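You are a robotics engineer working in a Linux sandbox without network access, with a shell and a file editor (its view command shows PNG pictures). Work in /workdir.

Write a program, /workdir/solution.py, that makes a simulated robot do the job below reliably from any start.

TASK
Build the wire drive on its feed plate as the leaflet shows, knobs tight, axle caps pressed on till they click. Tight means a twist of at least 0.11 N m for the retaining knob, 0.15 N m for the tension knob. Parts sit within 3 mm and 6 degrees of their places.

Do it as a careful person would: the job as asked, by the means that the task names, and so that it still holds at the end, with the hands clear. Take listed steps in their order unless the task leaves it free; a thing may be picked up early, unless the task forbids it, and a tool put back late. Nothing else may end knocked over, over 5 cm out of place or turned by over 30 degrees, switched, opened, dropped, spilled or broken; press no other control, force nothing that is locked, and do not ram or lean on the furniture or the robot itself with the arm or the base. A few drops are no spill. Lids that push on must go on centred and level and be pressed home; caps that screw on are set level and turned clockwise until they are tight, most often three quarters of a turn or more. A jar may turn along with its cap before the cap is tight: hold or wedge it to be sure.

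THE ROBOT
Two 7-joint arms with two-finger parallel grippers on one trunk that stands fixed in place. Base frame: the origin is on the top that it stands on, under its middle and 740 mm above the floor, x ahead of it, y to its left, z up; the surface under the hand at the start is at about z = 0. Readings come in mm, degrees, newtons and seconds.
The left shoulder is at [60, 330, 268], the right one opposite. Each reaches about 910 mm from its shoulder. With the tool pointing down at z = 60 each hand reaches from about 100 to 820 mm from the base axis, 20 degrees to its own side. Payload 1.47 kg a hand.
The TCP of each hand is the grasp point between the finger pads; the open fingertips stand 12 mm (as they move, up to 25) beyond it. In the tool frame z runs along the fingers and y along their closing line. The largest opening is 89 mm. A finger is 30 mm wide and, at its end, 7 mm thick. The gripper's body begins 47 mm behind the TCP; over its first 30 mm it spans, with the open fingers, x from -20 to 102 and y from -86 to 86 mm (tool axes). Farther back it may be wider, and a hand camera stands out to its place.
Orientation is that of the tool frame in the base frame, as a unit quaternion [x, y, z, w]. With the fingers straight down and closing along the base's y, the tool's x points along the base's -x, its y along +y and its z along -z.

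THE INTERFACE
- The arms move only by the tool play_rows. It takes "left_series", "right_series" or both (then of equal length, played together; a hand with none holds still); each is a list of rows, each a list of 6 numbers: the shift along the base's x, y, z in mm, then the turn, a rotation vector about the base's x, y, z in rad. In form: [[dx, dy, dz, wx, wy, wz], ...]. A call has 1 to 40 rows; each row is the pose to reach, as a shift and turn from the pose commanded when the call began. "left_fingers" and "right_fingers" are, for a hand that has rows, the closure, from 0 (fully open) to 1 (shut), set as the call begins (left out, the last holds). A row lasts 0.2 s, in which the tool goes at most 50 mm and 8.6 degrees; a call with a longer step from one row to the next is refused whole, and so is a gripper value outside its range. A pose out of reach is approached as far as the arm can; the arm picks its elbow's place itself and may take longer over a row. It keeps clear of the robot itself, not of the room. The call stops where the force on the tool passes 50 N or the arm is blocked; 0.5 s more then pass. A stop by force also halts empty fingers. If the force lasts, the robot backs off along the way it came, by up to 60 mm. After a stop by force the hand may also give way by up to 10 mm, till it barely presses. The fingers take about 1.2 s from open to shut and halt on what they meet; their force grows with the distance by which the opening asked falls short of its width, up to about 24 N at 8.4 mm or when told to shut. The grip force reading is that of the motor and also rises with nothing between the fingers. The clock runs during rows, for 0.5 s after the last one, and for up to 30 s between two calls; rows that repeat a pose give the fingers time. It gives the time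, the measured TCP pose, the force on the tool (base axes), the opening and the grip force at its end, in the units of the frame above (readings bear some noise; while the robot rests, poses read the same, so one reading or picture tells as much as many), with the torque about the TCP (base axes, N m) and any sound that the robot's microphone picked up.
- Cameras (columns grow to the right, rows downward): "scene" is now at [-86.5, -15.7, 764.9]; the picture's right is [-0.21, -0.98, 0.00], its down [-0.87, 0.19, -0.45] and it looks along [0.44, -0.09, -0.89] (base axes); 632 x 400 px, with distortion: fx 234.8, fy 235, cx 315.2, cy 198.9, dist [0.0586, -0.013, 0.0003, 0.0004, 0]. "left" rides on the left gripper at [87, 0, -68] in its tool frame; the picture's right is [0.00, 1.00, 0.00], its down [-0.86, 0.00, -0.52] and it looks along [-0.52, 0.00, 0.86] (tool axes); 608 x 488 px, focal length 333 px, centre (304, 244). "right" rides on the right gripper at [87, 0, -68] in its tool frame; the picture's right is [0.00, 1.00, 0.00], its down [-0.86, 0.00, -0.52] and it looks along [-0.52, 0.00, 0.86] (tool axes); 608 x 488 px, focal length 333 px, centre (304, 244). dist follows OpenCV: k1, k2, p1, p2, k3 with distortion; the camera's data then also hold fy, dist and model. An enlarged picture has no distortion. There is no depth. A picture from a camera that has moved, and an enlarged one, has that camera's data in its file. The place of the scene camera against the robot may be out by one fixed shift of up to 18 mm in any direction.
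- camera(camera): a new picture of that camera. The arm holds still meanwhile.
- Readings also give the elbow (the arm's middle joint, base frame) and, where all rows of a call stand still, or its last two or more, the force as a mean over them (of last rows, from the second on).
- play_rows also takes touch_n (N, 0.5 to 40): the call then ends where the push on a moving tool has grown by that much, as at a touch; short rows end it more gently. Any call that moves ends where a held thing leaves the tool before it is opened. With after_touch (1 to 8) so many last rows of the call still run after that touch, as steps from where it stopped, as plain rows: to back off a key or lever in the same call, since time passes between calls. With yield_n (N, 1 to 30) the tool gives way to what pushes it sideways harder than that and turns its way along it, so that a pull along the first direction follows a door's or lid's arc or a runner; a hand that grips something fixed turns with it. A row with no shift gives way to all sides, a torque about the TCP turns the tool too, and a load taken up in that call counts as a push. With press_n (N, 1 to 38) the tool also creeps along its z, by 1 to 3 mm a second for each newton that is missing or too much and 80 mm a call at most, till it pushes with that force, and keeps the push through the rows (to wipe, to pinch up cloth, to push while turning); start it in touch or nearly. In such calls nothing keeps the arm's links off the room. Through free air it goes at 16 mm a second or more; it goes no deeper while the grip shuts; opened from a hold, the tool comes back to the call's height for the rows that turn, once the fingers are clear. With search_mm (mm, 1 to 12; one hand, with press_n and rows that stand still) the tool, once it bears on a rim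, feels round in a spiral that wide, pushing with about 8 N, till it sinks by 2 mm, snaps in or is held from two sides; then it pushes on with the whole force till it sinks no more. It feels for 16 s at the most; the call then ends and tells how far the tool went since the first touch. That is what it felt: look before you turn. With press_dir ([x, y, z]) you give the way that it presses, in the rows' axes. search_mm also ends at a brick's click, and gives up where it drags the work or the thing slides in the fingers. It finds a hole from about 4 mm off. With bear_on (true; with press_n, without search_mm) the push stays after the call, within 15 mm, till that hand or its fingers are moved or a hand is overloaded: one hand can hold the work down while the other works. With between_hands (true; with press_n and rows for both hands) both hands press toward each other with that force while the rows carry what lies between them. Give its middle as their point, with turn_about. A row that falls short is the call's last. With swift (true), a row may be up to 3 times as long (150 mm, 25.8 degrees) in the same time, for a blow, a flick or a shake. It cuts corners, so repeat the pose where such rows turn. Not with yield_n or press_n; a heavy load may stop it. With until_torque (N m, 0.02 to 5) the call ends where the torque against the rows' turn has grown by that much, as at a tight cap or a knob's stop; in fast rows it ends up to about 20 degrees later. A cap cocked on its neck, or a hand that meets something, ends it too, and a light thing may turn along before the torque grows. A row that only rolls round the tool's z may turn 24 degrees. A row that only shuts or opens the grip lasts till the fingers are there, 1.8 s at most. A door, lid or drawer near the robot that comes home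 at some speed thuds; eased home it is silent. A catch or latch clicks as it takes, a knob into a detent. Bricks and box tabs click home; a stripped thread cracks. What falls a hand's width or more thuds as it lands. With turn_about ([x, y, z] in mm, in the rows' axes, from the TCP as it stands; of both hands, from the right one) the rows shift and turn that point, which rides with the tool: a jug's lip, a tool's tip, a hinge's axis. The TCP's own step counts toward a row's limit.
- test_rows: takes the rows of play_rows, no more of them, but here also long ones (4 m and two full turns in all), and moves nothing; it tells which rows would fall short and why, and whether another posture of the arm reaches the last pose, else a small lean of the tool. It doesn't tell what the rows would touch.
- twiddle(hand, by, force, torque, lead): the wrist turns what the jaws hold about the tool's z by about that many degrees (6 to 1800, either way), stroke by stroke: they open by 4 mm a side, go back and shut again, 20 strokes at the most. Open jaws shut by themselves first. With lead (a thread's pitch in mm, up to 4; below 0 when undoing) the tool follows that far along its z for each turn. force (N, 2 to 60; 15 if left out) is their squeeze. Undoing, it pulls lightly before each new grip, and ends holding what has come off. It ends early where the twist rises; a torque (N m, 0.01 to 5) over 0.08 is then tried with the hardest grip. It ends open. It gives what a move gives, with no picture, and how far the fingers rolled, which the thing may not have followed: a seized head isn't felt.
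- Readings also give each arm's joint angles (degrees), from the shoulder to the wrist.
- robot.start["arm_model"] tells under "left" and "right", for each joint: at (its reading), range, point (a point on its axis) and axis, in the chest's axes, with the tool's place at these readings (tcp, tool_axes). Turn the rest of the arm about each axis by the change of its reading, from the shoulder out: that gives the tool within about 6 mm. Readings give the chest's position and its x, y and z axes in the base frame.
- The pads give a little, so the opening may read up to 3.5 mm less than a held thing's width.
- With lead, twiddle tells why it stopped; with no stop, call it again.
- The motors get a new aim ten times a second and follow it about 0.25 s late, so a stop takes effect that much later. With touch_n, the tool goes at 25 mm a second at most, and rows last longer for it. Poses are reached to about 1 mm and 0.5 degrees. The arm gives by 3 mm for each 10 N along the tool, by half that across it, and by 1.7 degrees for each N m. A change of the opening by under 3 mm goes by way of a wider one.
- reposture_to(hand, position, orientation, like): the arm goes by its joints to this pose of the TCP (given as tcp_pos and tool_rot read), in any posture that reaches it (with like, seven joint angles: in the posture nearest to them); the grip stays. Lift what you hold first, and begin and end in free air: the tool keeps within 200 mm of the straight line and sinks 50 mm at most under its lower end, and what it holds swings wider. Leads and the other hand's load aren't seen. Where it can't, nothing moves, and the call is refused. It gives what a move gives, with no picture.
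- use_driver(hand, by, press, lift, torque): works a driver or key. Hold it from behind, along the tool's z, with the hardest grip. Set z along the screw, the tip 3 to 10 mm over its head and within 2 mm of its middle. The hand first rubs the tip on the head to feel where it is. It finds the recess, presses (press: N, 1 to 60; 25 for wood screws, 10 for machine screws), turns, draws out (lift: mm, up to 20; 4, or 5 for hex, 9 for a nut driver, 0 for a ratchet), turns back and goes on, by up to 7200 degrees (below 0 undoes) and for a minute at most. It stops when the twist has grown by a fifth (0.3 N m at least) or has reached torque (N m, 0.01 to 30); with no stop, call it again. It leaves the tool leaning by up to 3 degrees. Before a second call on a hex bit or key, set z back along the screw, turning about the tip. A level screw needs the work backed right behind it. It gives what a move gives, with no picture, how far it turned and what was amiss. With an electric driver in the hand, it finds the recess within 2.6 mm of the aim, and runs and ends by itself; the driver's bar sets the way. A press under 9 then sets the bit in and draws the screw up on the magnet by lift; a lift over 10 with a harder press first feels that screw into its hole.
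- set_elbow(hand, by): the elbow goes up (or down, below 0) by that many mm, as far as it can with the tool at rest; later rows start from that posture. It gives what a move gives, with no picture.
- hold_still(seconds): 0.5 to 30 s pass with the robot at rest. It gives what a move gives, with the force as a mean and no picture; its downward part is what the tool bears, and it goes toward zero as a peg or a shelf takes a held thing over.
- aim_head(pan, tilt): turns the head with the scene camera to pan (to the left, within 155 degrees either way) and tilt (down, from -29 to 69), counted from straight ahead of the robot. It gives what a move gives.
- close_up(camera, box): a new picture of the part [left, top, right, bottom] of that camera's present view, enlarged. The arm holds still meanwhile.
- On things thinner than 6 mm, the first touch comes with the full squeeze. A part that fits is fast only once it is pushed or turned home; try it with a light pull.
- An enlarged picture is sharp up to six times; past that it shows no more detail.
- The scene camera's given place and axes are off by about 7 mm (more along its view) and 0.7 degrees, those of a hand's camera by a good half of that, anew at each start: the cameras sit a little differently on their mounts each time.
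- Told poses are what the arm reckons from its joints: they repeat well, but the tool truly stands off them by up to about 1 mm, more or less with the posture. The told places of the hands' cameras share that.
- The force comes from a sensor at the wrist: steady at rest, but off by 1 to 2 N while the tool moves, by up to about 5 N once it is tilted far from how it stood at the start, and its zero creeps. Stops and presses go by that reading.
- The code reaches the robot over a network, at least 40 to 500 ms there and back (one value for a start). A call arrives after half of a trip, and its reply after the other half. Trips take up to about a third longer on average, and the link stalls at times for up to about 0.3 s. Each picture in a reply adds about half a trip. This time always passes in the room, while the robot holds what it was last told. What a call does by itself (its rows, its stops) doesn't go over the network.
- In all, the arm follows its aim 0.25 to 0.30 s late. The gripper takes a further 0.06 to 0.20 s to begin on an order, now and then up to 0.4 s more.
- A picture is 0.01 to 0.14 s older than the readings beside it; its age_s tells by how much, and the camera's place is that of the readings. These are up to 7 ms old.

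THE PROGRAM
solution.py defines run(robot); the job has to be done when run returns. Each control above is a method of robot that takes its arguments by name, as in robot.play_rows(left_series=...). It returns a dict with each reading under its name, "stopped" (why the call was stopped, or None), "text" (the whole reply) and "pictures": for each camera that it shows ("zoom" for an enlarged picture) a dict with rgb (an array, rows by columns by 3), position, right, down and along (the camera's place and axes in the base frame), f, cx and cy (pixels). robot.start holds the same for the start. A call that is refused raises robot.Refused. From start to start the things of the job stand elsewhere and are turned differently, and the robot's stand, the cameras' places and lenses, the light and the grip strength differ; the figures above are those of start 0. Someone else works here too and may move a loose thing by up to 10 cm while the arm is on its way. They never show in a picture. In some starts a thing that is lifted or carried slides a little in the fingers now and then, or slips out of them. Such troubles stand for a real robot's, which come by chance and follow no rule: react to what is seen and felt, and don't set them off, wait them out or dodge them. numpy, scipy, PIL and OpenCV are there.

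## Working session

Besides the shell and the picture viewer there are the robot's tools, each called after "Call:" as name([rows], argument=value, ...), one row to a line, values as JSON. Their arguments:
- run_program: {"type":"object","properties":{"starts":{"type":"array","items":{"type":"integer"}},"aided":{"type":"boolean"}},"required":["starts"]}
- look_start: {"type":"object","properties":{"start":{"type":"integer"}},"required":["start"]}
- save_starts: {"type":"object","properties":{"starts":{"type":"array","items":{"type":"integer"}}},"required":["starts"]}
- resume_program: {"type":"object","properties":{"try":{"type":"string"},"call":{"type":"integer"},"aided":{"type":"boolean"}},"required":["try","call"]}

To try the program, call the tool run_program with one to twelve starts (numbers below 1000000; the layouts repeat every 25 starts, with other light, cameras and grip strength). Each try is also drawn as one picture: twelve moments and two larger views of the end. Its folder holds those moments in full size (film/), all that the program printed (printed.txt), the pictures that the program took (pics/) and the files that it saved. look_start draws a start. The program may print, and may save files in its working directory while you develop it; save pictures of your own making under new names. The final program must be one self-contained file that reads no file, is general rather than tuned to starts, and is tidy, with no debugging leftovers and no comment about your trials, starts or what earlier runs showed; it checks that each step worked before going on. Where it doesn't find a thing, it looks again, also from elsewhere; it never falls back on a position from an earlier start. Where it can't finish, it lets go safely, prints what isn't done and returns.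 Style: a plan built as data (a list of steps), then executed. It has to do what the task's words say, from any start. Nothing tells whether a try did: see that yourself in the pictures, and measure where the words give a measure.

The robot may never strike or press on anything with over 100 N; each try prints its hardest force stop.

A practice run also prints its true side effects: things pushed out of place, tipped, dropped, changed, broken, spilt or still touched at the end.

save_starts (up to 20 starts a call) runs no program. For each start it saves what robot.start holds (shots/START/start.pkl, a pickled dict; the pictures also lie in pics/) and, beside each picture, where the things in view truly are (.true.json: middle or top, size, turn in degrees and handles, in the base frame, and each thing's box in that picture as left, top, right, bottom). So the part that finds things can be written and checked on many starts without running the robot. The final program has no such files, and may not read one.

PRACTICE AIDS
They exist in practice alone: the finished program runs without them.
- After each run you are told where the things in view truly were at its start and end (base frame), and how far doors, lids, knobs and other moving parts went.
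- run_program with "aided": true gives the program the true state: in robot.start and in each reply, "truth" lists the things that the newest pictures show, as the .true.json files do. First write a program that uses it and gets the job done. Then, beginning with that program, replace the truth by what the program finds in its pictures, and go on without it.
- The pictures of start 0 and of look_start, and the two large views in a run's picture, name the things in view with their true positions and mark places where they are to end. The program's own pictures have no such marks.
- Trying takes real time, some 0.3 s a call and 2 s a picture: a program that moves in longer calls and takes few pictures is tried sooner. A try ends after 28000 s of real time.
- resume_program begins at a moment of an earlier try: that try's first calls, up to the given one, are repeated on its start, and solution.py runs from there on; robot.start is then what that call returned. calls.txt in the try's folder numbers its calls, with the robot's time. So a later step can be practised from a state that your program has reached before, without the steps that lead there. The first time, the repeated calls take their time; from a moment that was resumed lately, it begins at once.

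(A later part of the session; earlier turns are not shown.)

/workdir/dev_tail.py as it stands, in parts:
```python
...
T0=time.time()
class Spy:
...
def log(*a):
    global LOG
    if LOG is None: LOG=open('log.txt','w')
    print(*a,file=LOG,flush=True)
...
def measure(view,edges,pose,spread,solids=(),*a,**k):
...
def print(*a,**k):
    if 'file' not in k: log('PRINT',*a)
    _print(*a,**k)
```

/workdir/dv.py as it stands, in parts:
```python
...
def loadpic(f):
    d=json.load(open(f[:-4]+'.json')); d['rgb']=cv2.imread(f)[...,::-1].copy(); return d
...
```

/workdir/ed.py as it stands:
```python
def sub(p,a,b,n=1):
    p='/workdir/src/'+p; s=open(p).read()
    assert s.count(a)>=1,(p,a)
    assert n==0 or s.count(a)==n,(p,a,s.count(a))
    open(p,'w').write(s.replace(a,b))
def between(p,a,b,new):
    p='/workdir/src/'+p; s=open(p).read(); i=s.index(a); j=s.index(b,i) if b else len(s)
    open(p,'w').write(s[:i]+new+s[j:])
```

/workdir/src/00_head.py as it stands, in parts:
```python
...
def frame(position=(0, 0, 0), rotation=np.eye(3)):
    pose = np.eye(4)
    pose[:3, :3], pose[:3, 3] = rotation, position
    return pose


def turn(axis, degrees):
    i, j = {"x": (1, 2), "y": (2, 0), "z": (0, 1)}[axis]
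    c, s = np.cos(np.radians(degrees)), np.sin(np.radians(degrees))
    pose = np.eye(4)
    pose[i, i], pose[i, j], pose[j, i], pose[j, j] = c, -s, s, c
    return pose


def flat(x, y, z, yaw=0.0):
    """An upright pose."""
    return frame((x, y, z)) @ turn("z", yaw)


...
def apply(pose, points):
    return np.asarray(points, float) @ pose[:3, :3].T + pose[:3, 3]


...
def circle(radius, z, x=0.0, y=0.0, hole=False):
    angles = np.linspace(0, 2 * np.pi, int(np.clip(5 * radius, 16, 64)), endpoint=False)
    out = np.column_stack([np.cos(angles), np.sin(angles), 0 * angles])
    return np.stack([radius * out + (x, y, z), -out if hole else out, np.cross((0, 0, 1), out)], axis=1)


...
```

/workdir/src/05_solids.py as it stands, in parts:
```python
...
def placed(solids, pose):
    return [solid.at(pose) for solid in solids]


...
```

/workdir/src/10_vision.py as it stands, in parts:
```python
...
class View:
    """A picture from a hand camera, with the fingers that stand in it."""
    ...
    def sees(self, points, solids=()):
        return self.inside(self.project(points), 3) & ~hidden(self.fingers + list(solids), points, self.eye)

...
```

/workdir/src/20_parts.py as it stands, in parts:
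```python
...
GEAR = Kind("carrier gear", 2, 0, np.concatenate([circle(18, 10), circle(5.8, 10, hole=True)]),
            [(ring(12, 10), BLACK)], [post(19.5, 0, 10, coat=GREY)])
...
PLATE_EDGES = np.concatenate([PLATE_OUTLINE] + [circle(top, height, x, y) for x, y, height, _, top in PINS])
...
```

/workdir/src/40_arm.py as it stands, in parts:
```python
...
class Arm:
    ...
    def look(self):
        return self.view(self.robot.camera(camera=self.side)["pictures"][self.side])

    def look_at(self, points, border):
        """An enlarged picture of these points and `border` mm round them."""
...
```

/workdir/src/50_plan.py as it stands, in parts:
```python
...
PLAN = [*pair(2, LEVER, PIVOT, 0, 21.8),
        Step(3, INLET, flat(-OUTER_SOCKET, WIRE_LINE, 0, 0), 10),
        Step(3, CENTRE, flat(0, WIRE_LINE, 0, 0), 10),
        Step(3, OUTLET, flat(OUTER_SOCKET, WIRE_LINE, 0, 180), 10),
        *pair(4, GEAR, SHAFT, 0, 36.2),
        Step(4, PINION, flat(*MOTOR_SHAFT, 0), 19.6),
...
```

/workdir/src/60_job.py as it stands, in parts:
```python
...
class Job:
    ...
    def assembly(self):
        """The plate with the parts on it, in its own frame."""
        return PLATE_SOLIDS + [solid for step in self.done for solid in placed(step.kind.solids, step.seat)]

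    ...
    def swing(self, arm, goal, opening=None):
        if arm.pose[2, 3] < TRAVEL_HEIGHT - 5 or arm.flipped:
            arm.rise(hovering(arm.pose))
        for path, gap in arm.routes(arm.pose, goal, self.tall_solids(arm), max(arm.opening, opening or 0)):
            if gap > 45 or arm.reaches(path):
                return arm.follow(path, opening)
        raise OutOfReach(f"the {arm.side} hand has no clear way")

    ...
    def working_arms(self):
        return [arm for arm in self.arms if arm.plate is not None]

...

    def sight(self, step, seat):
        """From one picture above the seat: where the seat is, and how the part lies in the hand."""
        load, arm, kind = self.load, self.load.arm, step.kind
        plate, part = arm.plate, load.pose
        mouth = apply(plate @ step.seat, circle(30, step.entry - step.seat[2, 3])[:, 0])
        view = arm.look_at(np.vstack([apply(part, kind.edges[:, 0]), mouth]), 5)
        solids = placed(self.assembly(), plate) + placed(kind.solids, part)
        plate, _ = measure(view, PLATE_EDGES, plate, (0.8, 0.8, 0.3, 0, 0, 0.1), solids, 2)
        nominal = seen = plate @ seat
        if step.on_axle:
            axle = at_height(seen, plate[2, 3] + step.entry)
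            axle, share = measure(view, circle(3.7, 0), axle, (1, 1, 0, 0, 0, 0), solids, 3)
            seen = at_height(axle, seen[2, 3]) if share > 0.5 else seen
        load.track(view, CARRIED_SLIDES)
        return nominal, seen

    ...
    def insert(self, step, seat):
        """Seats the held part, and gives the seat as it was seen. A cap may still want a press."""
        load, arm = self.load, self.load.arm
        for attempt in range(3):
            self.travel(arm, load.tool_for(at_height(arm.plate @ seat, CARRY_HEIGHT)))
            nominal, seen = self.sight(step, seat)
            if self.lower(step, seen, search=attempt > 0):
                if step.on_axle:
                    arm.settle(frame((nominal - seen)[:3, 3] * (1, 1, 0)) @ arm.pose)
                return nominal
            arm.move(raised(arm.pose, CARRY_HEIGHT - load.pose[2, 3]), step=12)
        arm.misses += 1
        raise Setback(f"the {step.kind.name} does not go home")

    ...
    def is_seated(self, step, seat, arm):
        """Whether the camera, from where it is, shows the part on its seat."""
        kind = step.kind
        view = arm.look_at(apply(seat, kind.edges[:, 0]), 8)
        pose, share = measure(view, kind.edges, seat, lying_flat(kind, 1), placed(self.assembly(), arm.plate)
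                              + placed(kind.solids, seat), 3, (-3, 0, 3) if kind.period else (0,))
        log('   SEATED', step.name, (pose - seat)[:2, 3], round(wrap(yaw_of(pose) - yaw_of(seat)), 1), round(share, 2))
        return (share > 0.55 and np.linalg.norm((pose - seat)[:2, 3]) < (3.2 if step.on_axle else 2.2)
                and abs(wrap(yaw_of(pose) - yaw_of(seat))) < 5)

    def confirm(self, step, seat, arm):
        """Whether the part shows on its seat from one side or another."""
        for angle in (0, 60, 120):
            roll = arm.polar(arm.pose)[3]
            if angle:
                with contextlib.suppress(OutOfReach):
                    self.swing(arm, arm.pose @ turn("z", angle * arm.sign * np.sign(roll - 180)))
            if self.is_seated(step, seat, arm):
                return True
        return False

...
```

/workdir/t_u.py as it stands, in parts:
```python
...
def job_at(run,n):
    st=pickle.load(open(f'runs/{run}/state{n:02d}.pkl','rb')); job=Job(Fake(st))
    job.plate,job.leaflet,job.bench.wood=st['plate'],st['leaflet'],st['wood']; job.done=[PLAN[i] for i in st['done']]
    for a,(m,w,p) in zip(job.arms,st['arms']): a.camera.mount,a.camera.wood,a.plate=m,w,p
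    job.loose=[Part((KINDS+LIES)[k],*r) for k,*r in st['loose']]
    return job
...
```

```bash
cd /workdir && cat src/40_arm.py
```

```text
# ---------------------------------------------------------------- the arms

DOWN = turn("y", 180)
ROW_SHIFT, ROW_TURN, ROW_ROLL, MAX_ROWS, SETTLING_ROWS = 44.0, 7.8, 22.0, 40, 2
ROLL_LIMIT = 155.0
SHOULDER_HEIGHT, WRIST_LENGTH, WRIST_OFFSET = 268.0, 247.0, 76.0
SHORTEST_SPAN, LONGEST_SPAN = 138.0, 642.0      # from the shoulder to the wrist's bend
WRIST_ROOM = 125.0                              # what the wrist's housings need round the tool's axis
NEAREST, FARTHEST = 200.0, 670.0                # of the wrist from the shoulder's axis, for a look from above
TRAVEL_HEIGHT = 145.0                           # of the TCP of an empty hand
RELAXING_HEIGHT = 260.0
ROLL_RANGE = (30.0, 330.0)
ROUTE_MARGIN = 15.0
MAX_SLANT = 0.65
PARK = (165, 500, 330, 180, 0, 0)      # so far round that its elbow and shoulder leave the middle free


class Setback(Exception):
    """Something did not go as planned; the step may be tried again."""


class Impasse(Exception):
    """The job cannot go on."""


class Obstructed(Setback):
    """The hand did not get where it was sent."""


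class OutOfReach(Obstructed):
    """The arm cannot go where it was asked to."""


class Missing(Setback):
    def __init__(self, part):
        super().__init__(f"the {part.kind.name} is not where it was")
        self.part = part


def thinned(poses, count):
    return [poses[index] for index in np.unique(np.linspace(0, len(poses) - 1, count).round().astype(int))]


@functools.cache
def hand_skin(opening):
    solids = fingers(opening)
    return np.concatenate([solid.skin(3.5 if index % 5 < 2 else 7.0) for index, solid in enumerate(solids)]
                          + [solid.skin(14.0) for solid in HAND_BODY])


def spread_over(poses, points):
    """The points in each of the poses."""
    poses = np.asarray(poses)
    return points @ poses[:, :3, :3].transpose(0, 2, 1) + poses[:, None, :3, 3]


def drawn_back(pose, rise):
    """The tool's pose so much higher on its way down, which is along the fingers unless they lean far."""
    slant = pose[:2, 2] / pose[2, 2]
    return frame((*slant * rise / max(1.0, np.linalg.norm(slant) / MAX_SLANT), rise)) @ pose


def hovering(pose, z=TRAVEL_HEIGHT):
    return drawn_back(pose, max(0.0, z - pose[2, 3]))


def straight(start, goal, step):
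    """Poses on the straight way to the goal."""
    shift = goal[:3, 3] - start[:3, 3]
    spin = Rotation.from_matrix(goal[:3, :3] @ start[:3, :3].T).as_rotvec()
    count = max(1, int(np.ceil(max(np.linalg.norm(shift) / step, np.degrees(np.linalg.norm(spin)) / ROW_TURN))))
    return [frame(start[:3, 3] + shift * share, Rotation.from_rotvec(spin * share).as_matrix() @ start[:3, :3])
            for share in np.linspace(0, 1, count + 1)[1:]]


def wrist_of(pose):
    return pose[:2, 3] - WRIST_LENGTH * pose[:2, 2]


class Arm:
    def __init__(self, robot, side, readings):
        self.robot, self.side, self.readings = robot, side, readings
        self.sign = 1 if side == "left" else -1
        self.shoulder = SHOULDERS[side]
        self.camera = Camera()
        self.plate = None              # the plate's pose as this arm reckons it
        self.refused = []              # poses that proved out of reach
        self.misses = 0                # how often the part of this step has not gone home in this hand
        self.sounds = []
        self.offset = np.zeros(3)      # from the TCP as it is read to the TCP as the camera's place has it

    def reading(self, name):
        return np.asarray(self.readings[f"{self.side}_{name}"], float)

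    @property
    def pose(self):
        return frame(self.reading("tcp_pos") + self.offset, Rotation.from_quat(self.reading("tool_rot")).as_matrix())

    @property
    def opening(self):
        return float(self.reading("grip_width"))

    @property
    def parked(self):
        return np.linalg.norm((self.pose - self.unpolar(PARK))[:3, 3]) < 20

    @property
    def twisted(self):
        return abs(self.reading("joint angles")[2]) > 40 or self.flipped

    @property
    def flipped(self):
        """Whether the wrist has gone over to its other side, where it soon meets its stops."""
        angles = self.reading("joint angles")
        return angles[5] < 0 or abs(angles[4]) > 100

    @property
    def clicked(self):
        """Whether a cap was heard to snap on, and not to pop off again."""
        return self.sounds[-1:] == ["snap"]

    def call(self, control, **arguments):
        try:
            reply = getattr(self.robot, control)(**arguments)
        except self.robot.Refused as refusal:
            raise OutOfReach(f"{control} was refused: {refusal}") from None
        self.readings.update(reply)
        self.sounds += re.findall("snap|pop", str(reply.get("heard", "")))
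        return reply

    def polar(self, pose):
        """A pose as this arm sees it: bearing (outward), radius, height, roll of the wrist, and two leans."""
        x, y = pose[:2, 3] - self.shoulder
        bearing = np.degrees(np.arctan2(y, x))
        yaw, side_lean, lean = Rotation.from_matrix((pose @ DOWN)[:3, :3]).as_euler("ZXY", degrees=True)
        roll = self.sign * (yaw - bearing) % 360
        return np.array([self.sign * bearing, np.hypot(x, y), pose[2, 3], roll, side_lean, lean])

    def unpolar(self, values):
        bearing, radius, z, roll, side_lean, lean = values
        return (flat(*self.shoulder, z, self.sign * bearing) @ flat(radius, 0, 0, self.sign * roll)
                @ turn("x", side_lean) @ turn("y", lean) @ DOWN)

    def span(self, pose):
        x, y, z = apply(np.linalg.inv(pose), (*self.shoulder, SHOULDER_HEIGHT))
        return np.hypot(np.hypot(x, y) - WRIST_OFFSET, z + WRIST_LENGTH)

    def strain(self, pose):
        """A cost that is low for a comfortable pose, rises near the arm's limits and is infinite beyond them."""
        own = np.linalg.norm(wrist_of(pose) - self.shoulder)
        other = np.linalg.norm(wrist_of(pose) - self.shoulder * (1, -1))
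        roll = self.sign * (yaw_of(pose) - np.degrees(np.arctan2(*(pose[:2, 3] - self.shoulder)[::-1]))) % 360
        outward = pose[:2, 2] @ (wrist_of(pose) - self.shoulder) / own
        bend_height = pose[2, 3] - WRIST_LENGTH * pose[2, 2] - WRIST_OFFSET * outward
        slack = np.array([self.span(pose) - SHORTEST_SPAN, LONGEST_SPAN - max(map(self.span, (pose, hovering(pose)))),
                          own - 155, other - 130, 2 * (roll - ROLL_RANGE[0]), 2 * (ROLL_RANGE[1] - roll),
                          2 * (bend_height - 105)])
        cost = np.inf if slack.min() < 0 else np.exp(-slack / 30) @ (2, 1, 1, 8, 1, 1, 1) + own / 1000
        for refused in self.refused:
            apart = np.linalg.norm(wrist_of(refused) - wrist_of(pose)) + abs(refused[2, 3] - pose[2, 3])
            turned = abs(wrap(yaw_of(refused) - yaw_of(pose)))
            likeness = np.exp(-(apart / 40) ** 2) * (1 + 4 * np.exp(-(turned / 45) ** 2))
            cost += np.inf if apart < 8 and turned < 15 else likeness
        return float(cost)

    @contextlib.contextmanager
    def bound_for(self, pose):
        """Notes the pose as one to shun if the hand fails to get there."""
        try:
            yield
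        except Obstructed:
            self.refused.append(pose)
            raise

    def easiest(self, options):
        return min(((cost + self.strain(pose), pose) for cost, pose in options), key=lambda pair: pair[0],
                   default=(np.inf, None))

    def arc(self, start, goal):
        """Poses from start to goal that go round the shoulder and never wind the wrist past its stop."""
        a, b = self.polar(start), self.polar(goal)
        change = b - a
        shift = np.linalg.norm([np.radians(change[0]) * max(a[1], b[1]), change[1], change[2]])
        angle = abs(change[0] + change[3]) + np.hypot(change[4], change[5])
        count = int(np.ceil(max(shift / ROW_SHIFT, angle / ROW_TURN)))
        return [self.unpolar(a + change * (index + 1) / count) for index in range(count)]

    def within_reach(self, pose):
        values = self.polar(pose)
        radius = np.linalg.norm(wrist_of(pose) - self.shoulder)
        values[1] += np.clip(radius, NEAREST, FARTHEST) - radius
        return self.unpolar(values)

    def over(self, place, height, roll, aside):
        """An upright pose so high over this place and so far from it towards the camera's side."""
        pose = self.unpolar((self.polar(frame(place) @ DOWN)[0], 0, 0, roll, 0, 0))
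        pose[:3, 3] = place + aside * pose[:3, 0] + (0, 0, height)
        return self.within_reach(pose)

    def backed(self, pose, length):
        """The pose shifted towards the open space in front of the robot."""
        way = (self.unpolar((-35, 400, 0, 0, 0, 0)) - pose)[:3, 3] * (1, 1, 0)
        return frame(way * min(1.0, length / (np.linalg.norm(way) + 1e-9))) @ pose

    @staticmethod
    def gap(poses, solids, opening):
        skin = np.concatenate([solid.skin(16.0) for solid in HAND_BODY + fingers(opening)])
        return distance(solids, spread_over(poses, skin), 60.0).min()

    def routes(self, start, goal, solids, opening):
        """Arcs that keep the hand off the solids, each with its least gap; some back into the open before they turn."""
        margin = min(ROUTE_MARGIN, self.gap([start, goal], solids, opening) - 2)
        for first, last in sorted(itertools.product((0, 70, 150), repeat=2), key=sum):
            stops = [start, self.backed(start, first), self.backed(goal, last), goal]
            path = [pose for a, b in zip(stops, stops[1:]) if not np.allclose(a, b)
                    for pose in self.arc(a, b)] or [goal]
            if (gap := self.gap(path, solids, opening)) > margin:
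                yield path, gap

    def shoulder_solid(self):
        """The housing that stands out sideways from the shoulder."""
        return box(-62, 62, 0, -125 * self.sign, 195, 345).at(flat(*self.shoulder, 0, self.sign * PARK[0]))

    def relax(self):
        """Stands the hand upright, high up, with the wrist unflipped and the elbow in line with shoulder and hand."""
        if self.pose[2, 3] < RELAXING_HEIGHT:
            with contextlib.suppress(OutOfReach):
                self.move(at_height(self.pose, RELAXING_HEIGHT))
        angles, (bearing, radius, z, roll, _, _) = self.reading("joint angles"), self.polar(self.pose)
        roll = np.clip(roll, *ROLL_RANGE)
        goal = self.within_reach(self.unpolar((bearing, radius, z, roll, 0, 0)))
        with contextlib.suppress(OutOfReach):
            self.call("reposture_to", hand=self.side, position=list(goal[:3, 3]),
                      orientation=list(Rotation.from_matrix(goal[:3, :3]).as_quat()),
                      like=[-bearing, angles[1], 0, angles[3], 0, abs(angles[5]), roll - 180])

    def rows(self, poses):
        """The poses as shifts and turns from here; a turn goes on growing past the half circle."""
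        here, spin, rows = self.pose, np.zeros(3), []
        for pose in poses:
            short = Rotation.from_matrix(pose[:3, :3] @ here[:3, :3].T).as_rotvec()
            spin = min(short, short * (1 - 2 * np.pi / max(np.linalg.norm(short), 0.1)),
                       key=lambda other: np.linalg.norm(other - spin))
            rows.append([*map(float, pose[:3, 3] - here[:3, 3]), *map(float, spin)])
        return {f"{self.side}_series": rows}

    def reaches(self, poses):
        return "fall short" not in self.robot.test_rows(**self.rows(thinned(poses, MAX_ROWS)))["text"]

    def play(self, poses, opening=None, **options):
        """Moves through the poses, and tells why it was stopped, if it was."""
        if opening is not None:
            options[f"{self.side}_fingers"] = float(np.clip(1 - opening / FULL_OPENING, 0, 1))
        return self.call("play_rows", **self.rows(poses), **options)["stopped"]

    def follow(self, path, opening=None):
        path = path + SETTLING_ROWS * path[-1:]
        for poses in np.array_split(path, -(-len(path) // MAX_ROWS)):
            if stopped := self.play(poses, opening):
                raise Obstructed(f"the {self.side} hand was stopped: {stopped}")
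            if np.linalg.norm(self.pose[:3, 3] - poses[-1][:3, 3]) > 3 and "out of reach" in self.readings["text"]:
                raise OutOfReach(f"the {self.side} hand fell short")

    def move(self, goal, opening=None, step=ROW_SHIFT):
        self.follow(straight(self.pose, goal, step), opening)

    def settle(self, goal):
        """Goes to a pose close by, in several moves if the arm sticks."""
        for _ in range(3):
            if np.linalg.norm((self.pose - goal)[:3, 3]) > 0.6:
                self.move(goal)

    def rise(self, goal):
        """Goes up to this pose or, where the arm cannot, to one as high that lies farther out in the open."""
        try:
            self.move(goal, step=22)
        except OutOfReach:
            ways_out = (straight(self.pose, self.backed(goal, length), 22) for length in (30, 60, 120))
            if not (path := next(filter(self.reaches, ways_out), None)):
                raise
            self.follow(path)
        if self.flipped:
            self.relax()

    def feel(self, goal, force, step=5.0):
        """Moves straight to the goal unless the hand meets something, and tells whether it did."""
        stopped = self.play(straight(self.pose, goal, step), touch_n=force)
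        if stopped and "as much as was asked" not in stopped:
            raise Obstructed(f"the {self.side} hand was stopped: {stopped}")
        return bool(stopped)

    def search(self):
        """Feels round for the hole, then takes the push off again."""
        self.play([self.pose], press_n=10, search_mm=4, press_dir=[0, 0, -1])
        self.move(raised(self.pose, 0.5))

    def stroke(self, place, way, opening, most=360.0):
        """Sets the fingers and rolls the upright hand about this place, clockwise for a `way` of 1. Tells how far."""
        sweep = np.clip(ROLL_LIMIT + way * self.sign * self.reading("joint angles")[6], 0, most)
        yaw, angles = yaw_of(self.pose), np.linspace(0, sweep, int(sweep // ROW_ROLL) + 2)
        if stopped := self.play([flat(*place, yaw - way * angle) @ DOWN for angle in (0, *angles)], opening):
            raise Obstructed(f"the {self.side} hand was stopped: {stopped}")
        return sweep

    def set_fingers(self, opening):
        self.play([self.pose], opening)

    def view(self, picture):
        view = View(picture, self.camera, self.opening)
        self.offset = view.tool[:3, 3] - self.reading("tcp_pos")
        return view

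    def look(self):
        return self.view(self.robot.camera(camera=self.side)["pictures"][self.side])

    def look_at(self, points, border):
        """An enlarged picture of these points and `border` mm round them."""
        eye = self.pose @ CAMERA_IN_TOOL @ twist(self.camera.mount)
        local = apply(np.linalg.inv(eye), points)
        picture = self.robot.start["pictures"][self.side]
        size = np.array(np.shape(picture["rgb"])[1::-1], float)
        pixels = (picture["cx"], picture["cy"]) + picture["f"] * local[:, :2] / local[:, 2:]
        half = (np.ptp(pixels, axis=0) / 2 + border * picture["f"] / local[:, 2].min()) / size
        half = np.clip(half.max(), 1 / 12, 1 / 2) * size
        middle = np.clip((pixels.min(0) + pixels.max(0)) / 2, half, size - half)
        reply = self.robot.close_up(camera=self.side, box=[*map(float, middle - half), *map(float, middle + half)])
        return self.view(reply["pictures"]["zoom"])
```

```bash
cd /workdir && head -c 1500 shots/72/pics/000_scene.true.json; echo; grep -o '"name": "[^"]*"' shots/72/pics/000_scene.true.json | tr '\n' ' '; grep -n "class View" -A50 src/10_vision.py; cat src/60_job.py | sed -n '1,165p'
```

```text
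{"time_s": 0.0, "things": [{"name": "pressure lever", "centre": [532.0, 232.0, 17.0], "size": [81.0, 20.0, 34.0], "yaw": 114.0, "tilt": 0, "foot_top_z": [0.0, 34.0], "box": [212, 91, 240, 111]}, {"name": "carrier gear", "centre": [161.0, 223.0, 5.0], "size": [39.0, 39.0, 10.0], "yaw": -8.0, "tilt": 0, "foot_top_z": [0.0, 10.0], "box": [217, 209, 233, 225]}, {"name": "grooved drive roller", "centre": [106.0, -104.0, 8.0], "size": [40.0, 40.0, 16.0], "yaw": 49.0, "tilt": 0, "foot_top_z": [0.0, 16.0], "box": [344, 220, 360, 237]}, {"name": "smooth pressure roller", "centre": [94.0, 182.0, 8.0], "size": [40.0, 40.0, 16.0], "yaw": 106.0, "tilt": 0, "foot_top_z": [0.0, 16.0], "box": [232, 233, 249, 250]}, {"name": "pressure lever", "centre": [423.0, -107.0, 17.0], "size": [81.0, 20.0, 34.0], "yaw": -67.0, "tilt": 0, "foot_top_z": [0.0, 34.0], "box": [327, 117, 354, 133]}, {"name": "carrier gear", "centre": [383.0, 5.0, 5.0], "size": [39.0, 39.0, 10.0], "yaw": 27.0, "tilt": 0, "foot_top_z": [0.0, 10.0], "box": [296, 133, 310, 146]}, {"name": "grooved drive roller", "centre": [345.0, -80.0, 8.0], "size": [40.0, 40.0, 16.0], "yaw": 174.0, "tilt": 0, "foot_top_z": [0.0, 16.0], "box": [326, 141, 341, 156]}, {"name": "smooth pressure roller", "centre": [374.0, -346.0, 8.0], "size": [40.0, 40.0, 16.0], "yaw": 111.0, "tilt": 0, "foot_top_z": [0.0, 16.0], "box": [416, 125, 433, 140]}, {"name": "motor pinion", "centre": [226.0, 185.0, 13.0], "size": [33.0, 33.0, 25.0], "yaw": -89.0, "tilt": 
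"name": "pressure lever" "name": "carrier gear" "name": "grooved drive roller" "name": "smooth pressure roller" "name": "pressure lever" "name": "carrier gear" "name": "grooved drive roller" "name": "smooth pressure roller" "name": "motor pinion" "name": "inlet guide" "name": "centre guide" "name": "outlet guide" "name": "gear guard" "name": "retaining knob" "name": "tension knob" "name": "axle cap" 34:class View:
35-    """A picture from a hand camera, with the fingers that stand in it."""
36-
37-    def __init__(self, picture, camera, opening=FULL_OPENING):
38-        self.rgb = np.ascontiguousarray(np.asarray(picture["rgb"])[..., :3])
39-        self.smooth = cv2.GaussianBlur(self.rgb.astype(np.float32), (0, 0), 0.8)
40-        self.colours = classify(self.smooth, camera)
41-        self.f = float(picture["f"])
42-        self.centre = np.array([picture["cx"], picture["cy"]], float) - 0.5
43-        axes = np.column_stack([picture["right"], picture["down"], picture["along"]])
44-        self.told = frame(picture["position"], Rotation.from_matrix(axes).as_matrix())
45-        self.tool = self.told @ np.linalg.inv(CAMERA_IN_TOOL)
46-        self.fingers = placed(fingers(opening, 1.0), self.tool)
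47-        self.camera = camera
48-        self.fields = {}
49-
50-    def pose(self, mount=None):
51-        return self.told @ twist(self.camera.mount if mount is None else mount)
52-
53-    @property
54-    def eye(self):
55-        return self.pose()[:3, 3]
56-
57-    def project(self, points, mount=None):
58-        pose = self.pose(mount)
59-        local = (np.asarray(points, float) - pose[:3, 3]) @ pose[:3, :3]
60-        return self.centre + self.f * local[..., :2] / np.maximum(local[..., 2:], 1.0)
61-
62-    def on_level(self, pixels, z):
63-        """Where the rays through these pixels meet the height z."""
64-        pose = self.pose()
65-        rays = (np.asarray(pixels, float) - self.centre) / self.f @ pose[:3, :2].T + pose[:3, 2]
66-        return pose[:3, 3] + rays * ((z - pose[2, 3]) / np.minimum(rays[..., 2:], -1e-3))
67-
68-    def scale(self, point):
69-        """Pixels per mm at this point."""
70-        pose = self.pose()
71-        return self.f / max((np.asarray(point) - pose[:3, 3]) @ pose[:3, 2], 1.0)
72-
73-    def inside(self, pixels, margin=0.0):
74-        size = np.array(self.rgb.shape[1::-1]) - 1
75-        return ((pixels >= margin) & (pixels <= size - margin)).all(-1)
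76-
77-    def sees(self, points, solids=()):
78-        return self.inside(self.project(points), 3) & ~hidden(self.fingers + list(solids), points, self.eye)
79-
80-    def colour_at(self, points):
81-        pixels = np.round(self.project(points)).astype(int)
82-        inside = self.inside(pixels)
83-        pixels[~inside] = 0
84-        return np.where(inside, self.colours[pixels[..., 1], pixels[..., 0]], OTHER)


# ---------------------------------------------------------------- the job

CARRY_HEIGHT = 118.0       # of the underside of a part in the hand
SURVEYS = ([(bearing, 420, 310, 180, 0, 22) for bearing in (65, 22, -20, -58)],
           [(bearing, 330, 330, 180, 0, 15) for bearing in (40, 0, -40, -65)])
CALIBRATION_STOPS = ((55, 70), (140, -15), (220, 70), (305, -15), (260, 40), (180, 10), (100, 40), (70, 0))
ATTEMPTS, ATTEMPTS_PER_SURVEY = 14, 4
SLIP_LAG = 200.0           # how far the hand goes on after a part has fallen out of it
TWISTING_HEIGHT = 38.0     # of the fingertips over the plate, where they sweep clear of the guides
THREAD_PITCH = 1.0
SEATING_TOLERANCE = 1.8
CAP_ENGAGED = 4.0          # a cap that is no higher than this over its seat has its axle in it
TORQUE_MARGIN = 1.7
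ORDINARY_COST = 3.0        # of a pick and a seating with room to spare
WORST_PICK = 9.0
CARRIED_SLIDES = (0, 2, 4, -2, 6, 8)       # of a part along the fingers, under its weight
PUSHED_SLIDES = (0, -2, 2, -4, 4, -6)      # and as it is pushed home


@dataclass(eq=False)
class Load:
    """A part in a hand."""
    arm: Arm
    part: Part
    grip: Grip
    held: np.ndarray       # its pose in the tool's frame

    @property
    def pose(self):
        return self.arm.pose @ self.held

    @property
    def gripped(self):
        if self.part.kind.perched:
            return self.arm.opening > 5
        return -4.5 < self.arm.opening - self.grip.width < 2.5

    def tool_for(self, pose):
        return pose @ np.linalg.inv(self.held)

    def check(self):
        if not self.gripped:
            raise Setback(f"the {self.part.kind.name} has slipped out")

    def track(self, view, slides):
        """Finds in the picture which of these slides along the fingers the part has made."""
        kind, fits, in_view = self.part.kind, [], []
        self.check()
        for slide in slides:
            start = view.tool @ frame((0, 0, slide)) @ self.held
            solids = placed(kind.solids, start)
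            pose, share = measure(view, kind.edges, start, (0.2, 0.2, 2, 0.7, 0.7, 1 if kind.period else 0), solids)
            in_view.append(view.sees(apply(start, kind.edges[:, 0]), solids).sum())
            fits.append((share * min(1.0, in_view[-1] / max(in_view[0], 1)) - abs(slide) / 100, pose))
            if fits[-1][0] > 0.85:
                break
        share, pose = max(fits, key=lambda fit: fit[0])
        log('   TRACK', kind.name, (np.linalg.inv(view.tool) @ pose - self.held)[:3, 3], round(share, 2))
        if share > 0.5:
            self.held = np.linalg.inv(view.tool) @ pose


class Job:
    def __init__(self, robot):
        readings = dict(robot.start)
        self.robot = robot
        self.arms = [Arm(robot, side, readings) for side in SHOULDERS]
        self.bench = Bench()
        self.plate = self.leaflet = None
        self.keep_out = KEEP_OUT
        self.loose = []         # the parts on the bench
        self.vanished = []      # the parts that were struck off that list
        self.done = []          # the steps
        self.upset = set()      # the kinds of which a part may have fallen over
        self.mistake = None     # a fallen part as it was wrongly thought to lie
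        self.blanks = []        # places where a close look for a fallen part found none
        self.load = None
        self.active = self.arms[0]

    # -------- what stands where

    def leaflet_solids(self):
        return placed(LEAFLET_SOLIDS, self.leaflet) if self.leaflet is not None else []

    def tall_solids(self, arm):
        shoulders = [other.shoulder_solid() for other in self.arms if other is not arm]
        return self.keep_out + self.leaflet_solids() + shoulders

    def assembly(self):
        """The plate with the parts on it, in its own frame."""
        return PLATE_SOLIDS + [solid for step in self.done for solid in placed(step.kind.solids, step.seat)]

    def fixed_solids(self):
        return ROBOT_SOLIDS + self.leaflet_solids() + placed(self.assembly(), self.plate)

    def solids(self, but=None):
        return self.fixed_solids() + [solid for part in self.loose if part is not but for solid in part.solids]

    def in_region(self, place):
        """Whether a part of the kit could be at this place."""
        along, across, _ = np.abs(apply(np.linalg.inv(self.plate), place))
        if level_under(place):
            return along < 115 and across < 68
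        if self.leaflet is not None:
            aside, behind, _ = apply(np.linalg.inv(self.leaflet), place)
            if abs(aside) < LEAFLET_HALF_WIDTH and behind > 0:
                return False
        return along < 580 and -60 < place[0] < 760

    def take_stock(self, views):
        """Strikes off the loose parts that these views show to be gone, and adds those that were missing."""
        for part in [part for part in self.loose if part.upright]:
            if max(scores_of(views, part, self.solids(part), 3.0), default=1) < 0.3:
                self.loose.remove(part)
                self.vanished.append(part)
        for part in find_parts(views, self.fixed_solids(), self.in_region):
            rivals = [other for other in self.loose if overlap(part, other)]
            likelier = all(other.kind is not part.kind and other.score < part.score for other in rivals)
            if likelier and self.missing(part.kind) > 0 and not (rivals and part.kind in self.upset):
                self.loose = [other for other in self.loose if other not in rivals] + [part]
        for part in self.loose:
            orient(part, views, self.solids(part))

    # -------- getting about

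    def make_way(self, arm):
        for other in self.arms:
            if other is not arm and not other.parked:
                try:
                    self.swing(other, other.unpolar(PARK))
                except OutOfReach:
                    other.relax()
                    self.swing(other, other.unpolar(PARK))
                if other.twisted:
                    other.relax()

    def travel(self, arm, goal, opening=None):
        """Takes the hand to a pose in the air above the work, with the other hand out of its way."""
        self.make_way(arm)
        self.active = arm
        self.swing(arm, goal, opening)

    def swing(self, arm, goal, opening=None):
        if arm.pose[2, 3] < TRAVEL_HEIGHT - 5 or arm.flipped:
            arm.rise(hovering(arm.pose))
        for path, gap in arm.routes(arm.pose, goal, self.tall_solids(arm), max(arm.opening, opening or 0)):
            if gap > 45 or arm.reaches(path):
                return arm.follow(path, opening)
        raise OutOfReach(f"the {arm.side} hand has no clear way")

    def can_visit(self, arm, pose, above):
        """Whether the hand, as wide as it is now, can get to `above` and go down from there to this pose."""
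        descent = straight(above, raised(pose, -2), 13)
        for path, _ in arm.routes(hovering(arm.pose), above, self.tall_solids(arm), arm.opening):
            return arm.reaches(thinned(path, MAX_ROWS - len(descent)) + descent)
        return False

    # -------- looking round

    def views_from(self, arm, poses, detail=None):
        """A picture from each of the poses that the arm gets to, enlarged round the points of a detail."""
        for pose in poses:
            try:
```

```bash
cd /workdir && sed -n '650,800p' src/60_job.py; cat > t_e72.py <<'EOF'
from t_u import *
np.set_printoptions(precision=2,suppress=True)
run='052_start72'; job=job_at(run,0); arm=job.arms[1]
job.done=PLAN[:6]
v=View(loadpic(f'runs/{run}/pics/249_zoom.png'),arm.camera,39)
part=flat(*v.tool[:2,3],118,0)
solids=placed(job.assembly(),arm.plate)+placed(GEAR.solids,part)
print(v.sees(apply(arm.plate,PLATE_EDGES[:,0]),solids).sum())
for sp,r in ((0.8,2),(0.8,5),(2,6)):
    pose,share=measure(v,PLATE_EDGES,arm.plate,(sp,sp,0.3,0,0,0.1),solids,r); print(r,(pose-arm.plate)[:3,3],share)
EOF
python3 t_e72.py
```

```text
    # -------- setbacks

    def empty_hand(self):
        """Leaves the working hand empty and in the air."""
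        arm = self.active
        if self.load and self.load.gripped:
            arm.rise(raised(arm.pose, max(0.0, CARRY_HEIGHT - self.load.pose[2, 3])))
            return self.put_down()
        self.load = None
        arm.set_fingers(min(arm.opening + 2 * RELEASE_GAP, FULL_OPENING))
        self.withdraw(arm)

    def fell_home(self, step):
        """Whether the part has slipped out just above its seat and dropped onto that."""
        load, arm = self.load, self.load.arm
        seat = arm.plate @ step.seat
        shift = (seat - load.pose)[:3, 3] * (1, 1, 0)
        if load.part.kind is not step.kind or load.gripped or np.linalg.norm(shift) > 15:
            return False
        arm.set_fingers(load.grip.width + 2 * RELEASE_GAP)
        self.withdraw(arm)
        arm.move(frame(shift) @ arm.pose, load.grip.width + 2 * WIDE_GAP)
        return self.confirm(step, raised(seat, step.thread + CAP_ENGAGED * step.click), arm)

    def recover(self, step, setback):
        """Empties the hand, and looks for the part that was being handled wherever it may have got to."""
        hand = self.active.pose[:3, 3] * (1, 1, 0)
        kind, places = step.kind, [hand]
        if isinstance(setback, Missing):
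            self.loose.remove(setback.part)
            self.mistake = None if setback.part.upright else setback.part
            kind, places = setback.part.kind.whole, [setback.part.place]
        elif self.load:
            kind, back = self.load.part.kind.whole, self.load.part.place - hand
            length = np.linalg.norm(back) + 1e-9
            places = [hand + back * min(1.0, SLIP_LAG / length)] + [hand + back] * bool(length > 1.5 * SLIP_LAG)
        if np.linalg.norm(hand - self.plate[:3, 3]) < 1.5 * SLIP_LAG:
            places.append(self.plate[:3, 3])
        self.upset.add(kind)
        self.blanks = []
        self.empty_hand()
        met_something = isinstance(setback, Obstructed) and not isinstance(setback, OutOfReach)
        for index, place in enumerate(places):
            if self.missing(kind) > 0 or met_something and not index:
                self.look_round(kind, place, 4)

    def try_again(self, step, setback, attempt):
        if self.load and self.fell_home(step):
            arm, width = self.load.arm, self.load.grip.width
            self.load, arm.sounds = None, []
            return self.finish(step, arm.plate @ step.seat, arm, width)
        self.recover(step, setback)
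        if attempt % ATTEMPTS_PER_SURVEY == 0:
            self.survey_again(step.kind)
        self.fit(step)

    def carry_out(self, step):
        setback = None
        for arm in self.arms:
            arm.refused, arm.misses = [], 0
        for attempt in range(ATTEMPTS):
            try:
                if setback:
                    self.try_again(step, setback, attempt)
                else:
                    self.fit(step)
            except Setback as error:
                setback = error
                print(f"{step.name}: {setback}")
            if step in self.done:
                return
        raise Impasse(f"{step.name} failed {ATTEMPTS} times")

    def stand_clear(self):
        for release in (self.empty_hand, self.set_down):
            if self.load:
                with contextlib.suppress(Setback):
                    release()
        for arm in self.arms:
            with contextlib.suppress(Setback):
                arm.move(at_height(arm.pose, max(arm.pose[2, 3], RELAXING_HEIGHT)))


def run(robot):
    job = Job(robot)
    try:
        job.survey()
        for step in PLAN:
            job.carry_out(step)
    except (Setback, Impasse, robot.Refused) as error:
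        print(f"Stopping: {error}")
    job.stand_clear()
    undone = [step.name for step in PLAN if step not in job.done]
    print("Not done: " + "; ".join(undone) if undone else "The wire drive is built.")
80
2 [2.85 1.85 0.01] 0.45
5 [ 4.11  0.38 -0.01] 0.7
6 [ 4.12  0.37 -0.01] 0.7125
```

```bash
cd /workdir && cat > e60.py <<'EOF'
from ed import sub
sub('60_job.py','''    def sight(self, step, seat):
        """From one picture above the seat: where the seat is, and how the part lies in the hand."""
        load, arm, kind = self.load, self.load.arm, step.kind
        plate, part = arm.plate, load.pose
        mouth = apply(plate @ step.seat, circle(30, step.entry - step.seat[2, 3])[:, 0])
        view = arm.look_at(np.vstack([apply(part, kind.edges[:, 0]), mouth]), 5)
        solids = placed(self.assembly(), plate) + placed(kind.solids, part)
        plate, _ = measure(view, PLATE_EDGES, plate, (0.8, 0.8, 0.3, 0, 0, 0.1), solids, 2)
        nominal = seen = plate @ seat
''','''    def check_plate(self, arm, solids):
        """Moves this arm's reckoning of the plate if a wide picture clearly shows it elsewhere. Tells if it did."""
        plate, share = measure(arm.look(), PLATE_EDGES, arm.plate, (2, 2, 0.3, 0, 0, 0.1), solids, 6)
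        log('   PLATE', arm.side, (plate - arm.plate)[:3, 3], round(share, 2))
        if elsewhere := share > 0.7 and np.linalg.norm((plate - arm.plate)[:2, 3]) > PLATE_DRIFT:
            arm.plate = plate
        return elsewhere

    def sight(self, step, seat, doubtful):
        """From one picture above the seat: where the seat is, and how the part lies in the hand."""
        load, arm, kind = self.load, self.load.arm, step.kind
        mouth = apply(arm.plate @ step.seat, circle(30, step.entry - step.seat[2, 3])[:, 0])
        view = arm.look_at(np.vstack([apply(load.pose, kind.edges[:, 0]), mouth]), 5)
        solids = placed(self.assembly(), arm.plate) + placed(kind.solids, load.pose)
        plate, share = measure(view, PLATE_EDGES, arm.plate, SIGHTING_DOUBT, solids, 2)
        log('   SIGHT', step.name, (plate - arm.plate)[:3, 3], round(share, 2))
        if (doubtful or share < 0.6) and self.check_plate(arm, solids):
            plate, _ = measure(view, PLATE_EDGES, arm.plate, SIGHTING_DOUBT, solids, 2)
        nominal = seen = plate @ seat
''')
sub('60_job.py','self.sight(step, seat)','self.sight(step, seat, doubtful=attempt > 0)')
sub('60_job.py','''SEATING_TOLERANCE = 1.8
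''','''SEATING_TOLERANCE = 1.8
PLATE_DRIFT = 1.5          # a plate that is seen farther than this from where an arm reckons it is noted anew
SIGHTING_DOUBT = (0.8, 0.8, 0.3, 0, 0, 0.1)
''')
sub('60_job.py','(3.2 if step.on_axle else 2.2)','(3.2 if step.on_axle else 2.8)')
sub('60_job.py','''                    self.swing(arm, arm.pose @ turn("z", angle * arm.sign * np.sign(roll - 180)))
            if self.is_seated''','''                    self.swing(arm, arm.pose @ turn("z", angle * arm.sign * np.sign(roll - 180)))
                self.check_plate(arm, placed(self.assembly(), arm.plate) + placed(step.kind.solids, seat))
                seat = frame((arm.plate @ step.seat - seat)[:3, 3] * (1, 1, 0)) @ seat
            if self.is_seated''')
EOF
python3 e60.py && cat build.sh && ls *.py | tr '\n' ' ' && grep -n "def log" -B3 -A25 dev*.py src/*dev* 2>/dev/null | head -120
```

```text
#!/bin/bash
cd /workdir
if [ "$1" = dev ]; then cat src/*.py dev_tail.py ${2:-dev_main.py} > solution.py; else cat src/*.py | grep -v "^ *log(" > solution.py; fi
python3 -m py_compile solution.py && wc -l solution.py
ba0.py colstat.py dev_full.py dev_main.py dev_res.py dev_res2.py dev_tail.py dev_tort.py dev_tort2.py dev_tort3.py dev_tort4.py dev_x.py devlib.py dv.py e1.py e10.py e11.py e12.py e13.py e14.py e2.py e3.py e4.py e5.py e6.py e60.py e7.py e8.py e9.py ed.py final_v1.py final_v2.py final_v3.py main.py meas2.py meas3.py meas_all.py meas_parts0.py meas_plate.py mont.py montf.py polar_lib.py solution.py survey2_main.py survey_main.py sv.py t_c72.py t_cal.py t_cls.py t_col.py t_d72.py t_drop.py t_e72.py t_find.py t_grips.py t_hard.py t_ident.py t_l.py t_motor.py t_p.py t_plan.py t_q.py t_r.py t_re.py t_reach.py t_s.py t_s72.py t_seat.py t_slide.py t_slide2.py t_slip.py t_survey.py t_t.py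 t_u.py t_v.py t_w.py t_w2.py t_x.py t_y.py t_z.py x_main.py dev_tail.py-27-            return out
dev_tail.py-28-        return f
dev_tail.py-29-LOG=None
dev_tail.py:30:def log(*a):
dev_tail.py-31-    global LOG
dev_tail.py-32-    if LOG is None: LOG=open('log.txt','w')
dev_tail.py-33-    print(*a,file=LOG,flush=True)
dev_tail.py-34-def pose_text(p):
dev_tail.py-35-    return '%s yaw %.2f tilt %s'%(p[:3,3].round(2),yaw_of(p),np.degrees(p[:2,2]).round(2))
dev_tail.py-36-_measure=measure
dev_tail.py-37-NM=[0]
dev_tail.py-38-def measure(view,edges,pose,spread,solids=(),*a,**k):
dev_tail.py-39-    out,share=_measure(view,edges,pose,spread,solids,*a,**k)
dev_tail.py-40-    NM[0]+=1
dev_tail.py-41-    m=edges[:,0].mean(0)
dev_tail.py-42-    log('   measure',NM[0],sys._getframe(1).f_code.co_name,'d',(apply(out,m)-apply(pose,m)).round(2),'dyaw %.2f'%wrap(yaw_of(out)-yaw_of(pose)),'tilt',np.degrees(out[:2,2]).round(2),'share %.2f'%share,'n',view.sees(apply(pose,edges[:,0]),solids).sum())
dev_tail.py-43-    im=view.rgb.copy(); e=edges[view.sees(apply(pose,edges[:,0]),solids)]
dev_tail.py-44-    for p in view.project(apply(out,e[:,0])): cv2.circle(im,(int(p[0]*16),int(p[1]*16)),18,(0,255,0),-1,cv2.LINE_AA,4)
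dev_tail.py-45-    cv2.imwrite('m%03d.jpg'%NM[0],im[...,::-1])
dev_tail.py-46-    return out,share
dev_tail.py-47-def save(job,spy):
dev_tail.py-48-    st=dict(n=spy.n,plate=job.plate,leaflet=job.leaflet,wood=job.bench.wood,active=job.arms.index(job.active),loose=[((KINDS+LIES).index(p.kind),p.pose,p.score,p.nose) for p in job.loose if not p.kind.perched],done=[PLAN.index(s) for s in job.done],
dev_tail.py-49-            arms=[(a.camera.mount,a.camera.wood,a.plate) for a in job.arms],pics={k:{**v} for k,v in spy.start['pictures'].items()})
dev_tail.py-50-    pickle.dump(st,open('state%02d.pkl'%len(job.done),'wb')); log('== state',len(job.done),'call',spy.n)
dev_tail.py-51-def load(robot,path):
dev_tail.py-52-    st=pickle.load(open(path,'rb')); spy=Spy(robot,st['n']); spy.start=dict(spy.start); spy.start['pictures']=st['pics']; job=Job(spy)
dev_tail.py-53-    job.plate,job.leaflet,job.bench.wood=st['plate'],st['leaflet'],st['wood']
dev_tail.py-54-    job.loose=[Part((KINDS+LIES)[k],*r) for k,*r in st['loose']]; job.done=[PLAN[i] for i in st['done']]
dev_tail.py-55-    for a,(m,w,p) in zip(job.arms,st['arms']): a.camera.mount,a.camera.wood,a.plate=m,w,p
```

```bash
cd /workdir && cat dev_full.py dev_main.py | head -60; sed -n 1,28p dev_tail.py; python3 - <<'EOF'
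import glob,re,numpy as np
rows=[]
for f in sorted(glob.glob('/workdir/runs/0[34]*/log.txt')):
    prev=''
    for l in open(f):
        m=re.match(r'\s+measure \d+ sight d \[\s*(\S+)\s+(\S+)\s+(\S+)\s*\].*share (\S+) n (\d+)',l)
        if m and 'sight' not in prev: rows.append((f.split('/')[-2],*map(float,m.groups())))
        prev=l
a=np.array([r[1:] for r in rows]); d=np.hypot(a[:,0],a[:,1])
print(len(a),np.percentile(d,[50,90,97,99,100]),np.percentile(a[:,3],[1,5,10,25,50]),np.percentile(a[:,4],[1,10,50]),(a[:,3]<0.6).mean())
for r,x in zip(rows,d):
    if x>1.7: print(r)
EOF
```

```text
_run=run
_carry=Job.carry_out
def carry_out(self,step):
    if not self.done: log('LOOSE',[(p.kind.name,p.place[:2].round().tolist(),round(p.score,2)) for p in self.loose],'plate',pose_text(self.plate),[a.plate is not None for a in self.arms],'leaflet',None if self.leaflet is None else pose_text(self.leaflet))
    save(self,self.robot); log('=====',step.name)
    return _carry(self,step)
Job.carry_out=carry_out
_print=print
def print(*a,**k):
    if 'file' not in k: log('PRINT',*a)
    _print(*a,**k)
def run(robot):
    _run(Spy(robot)); _print('real %.0f s'%(time.time()-T0))
def run(robot):
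    _run(Spy(robot)); _print('real %.0f s'%(time.time()-T0))


# ================= DEV
import re, pickle, os, time, sys
np.set_printoptions(suppress=True, precision=2, linewidth=200)
T0=time.time()
class Spy:
    def __init__(s, robot, n=0):
        s.r=robot; s.start=robot.start; s.Refused=robot.Refused; s.n=n; s.truth=None; s.t=0
    def __getattr__(s, name):
        def f(**kw):
            s.n+=1
            try: out=getattr(s.r,name)(**kw)
            except s.Refused as e:
                log('REFUSED',name,e); raise
            s.t=out.get('t',s.t)
            if out.get('truth'): s.truth=out['truth']
            side=kw.get('hand') or ('left' if 'left_series' in kw else 'right')
            if name in('camera','close_up'): log(f'#{s.n}',name,kw['camera'])
            elif name=='test_rows': log(f'#{s.n}',name,re.sub(r'row \d+(, \d+)+ ','',out['text'])[:170])
            else:
                rows=kw.get(side+'_series',[])
                log(f'#{s.n} t{s.t:.0f} r{time.time()-T0:.0f}',name.replace('play_rows',''),side,len(rows),np.round(rows[-1][:3],1) if rows else '',{k:(round(v,2) if isinstance(v,float) else v) for k,v in kw.items() if 'series' not in k and k not in('position','orientation','like')},
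                    '->',out.get(side+'_tcp_pos'),'F',out.get(side+'_force'),'Mz',(out.get(side+'_wrist_torque') or [0,0,0])[2],'J',' '.join(str(round(j)) for j in out.get(side+'_joint angles',[])),'w',out.get(side+'_grip_width'),(out.get('stopped') or '')[:90],
                    {k:v for k,v in out.items() if not k.startswith(('left','right','chest','head','stopped')) and k not in('t','text','stopped','pictures','truth')} or '')
                if name not in('play_rows','reposture_to') or 'press_n' in kw or 'out of reach' in out['text'] or 'ound' in out['text']: log('   TEXT',' | '.join(l for l in out['text'].split('\n') if not l.startswith(('left_','right_','chest','head','t:','left joints allow','right joints allow'))))
            return out
        return f
754 [0.39610603 0.84177169 1.34878281 1.68500503 2.26126071] [0.6553 0.72   0.77   0.86   0.945 ] [37. 43. 78.] 0.002652519893899204
('037_start9', -1.71, 0.98, -0.01, 0.97, 38.0)
('039_start18', 0.93, -1.66, -0.04, 0.65, 144.0)
('039_start18', 1.3, -1.58, 0.03, 0.78, 40.0)
('045_start1', -0.66, 1.61, 0.08, 0.85, 152.0)
('045_start1', -0.52, 1.71, -0.02, 0.98, 47.0)
('045_start1', -0.43, 2.22, -0.01, 0.98, 112.0)
('045_start1', -0.8, 1.77, 0.01, 0.95, 42.0)
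```

```bash
cd /workdir && python3 - <<'EOF'
from ed import sub
sub('60_job.py','(doubtful or share < 0.6)','(doubtful or share < 0.75)')
EOF
cat > dev_drift.py <<'EOF'
_run=run
_carry=Job.carry_out
RNG=np.random.default_rng(3); BASE={}
def carry_out(self,step):
    for a in self.working_arms():
        BASE.setdefault(a.side,a.plate)
        t=RNG.uniform(0,2*np.pi); d=RNG.uniform(3,5)*np.array([np.cos(t),np.sin(t),0])
        a.plate=frame(d)@BASE[a.side]; log('DRIFT',a.side,d)
    log('=====',step.name)
    return _carry(self,step)
Job.carry_out=carry_out
_print=print
def print(*a,**k):
    if 'file' not in k: log('PRINT',*a)
    _print(*a,**k)
def run(robot):
    _run(Spy(robot)); _print('real %.0f s'%(time.time()-T0))
EOF
./build.sh dev dev_drift.py
```

```text
2358 solution.py
```

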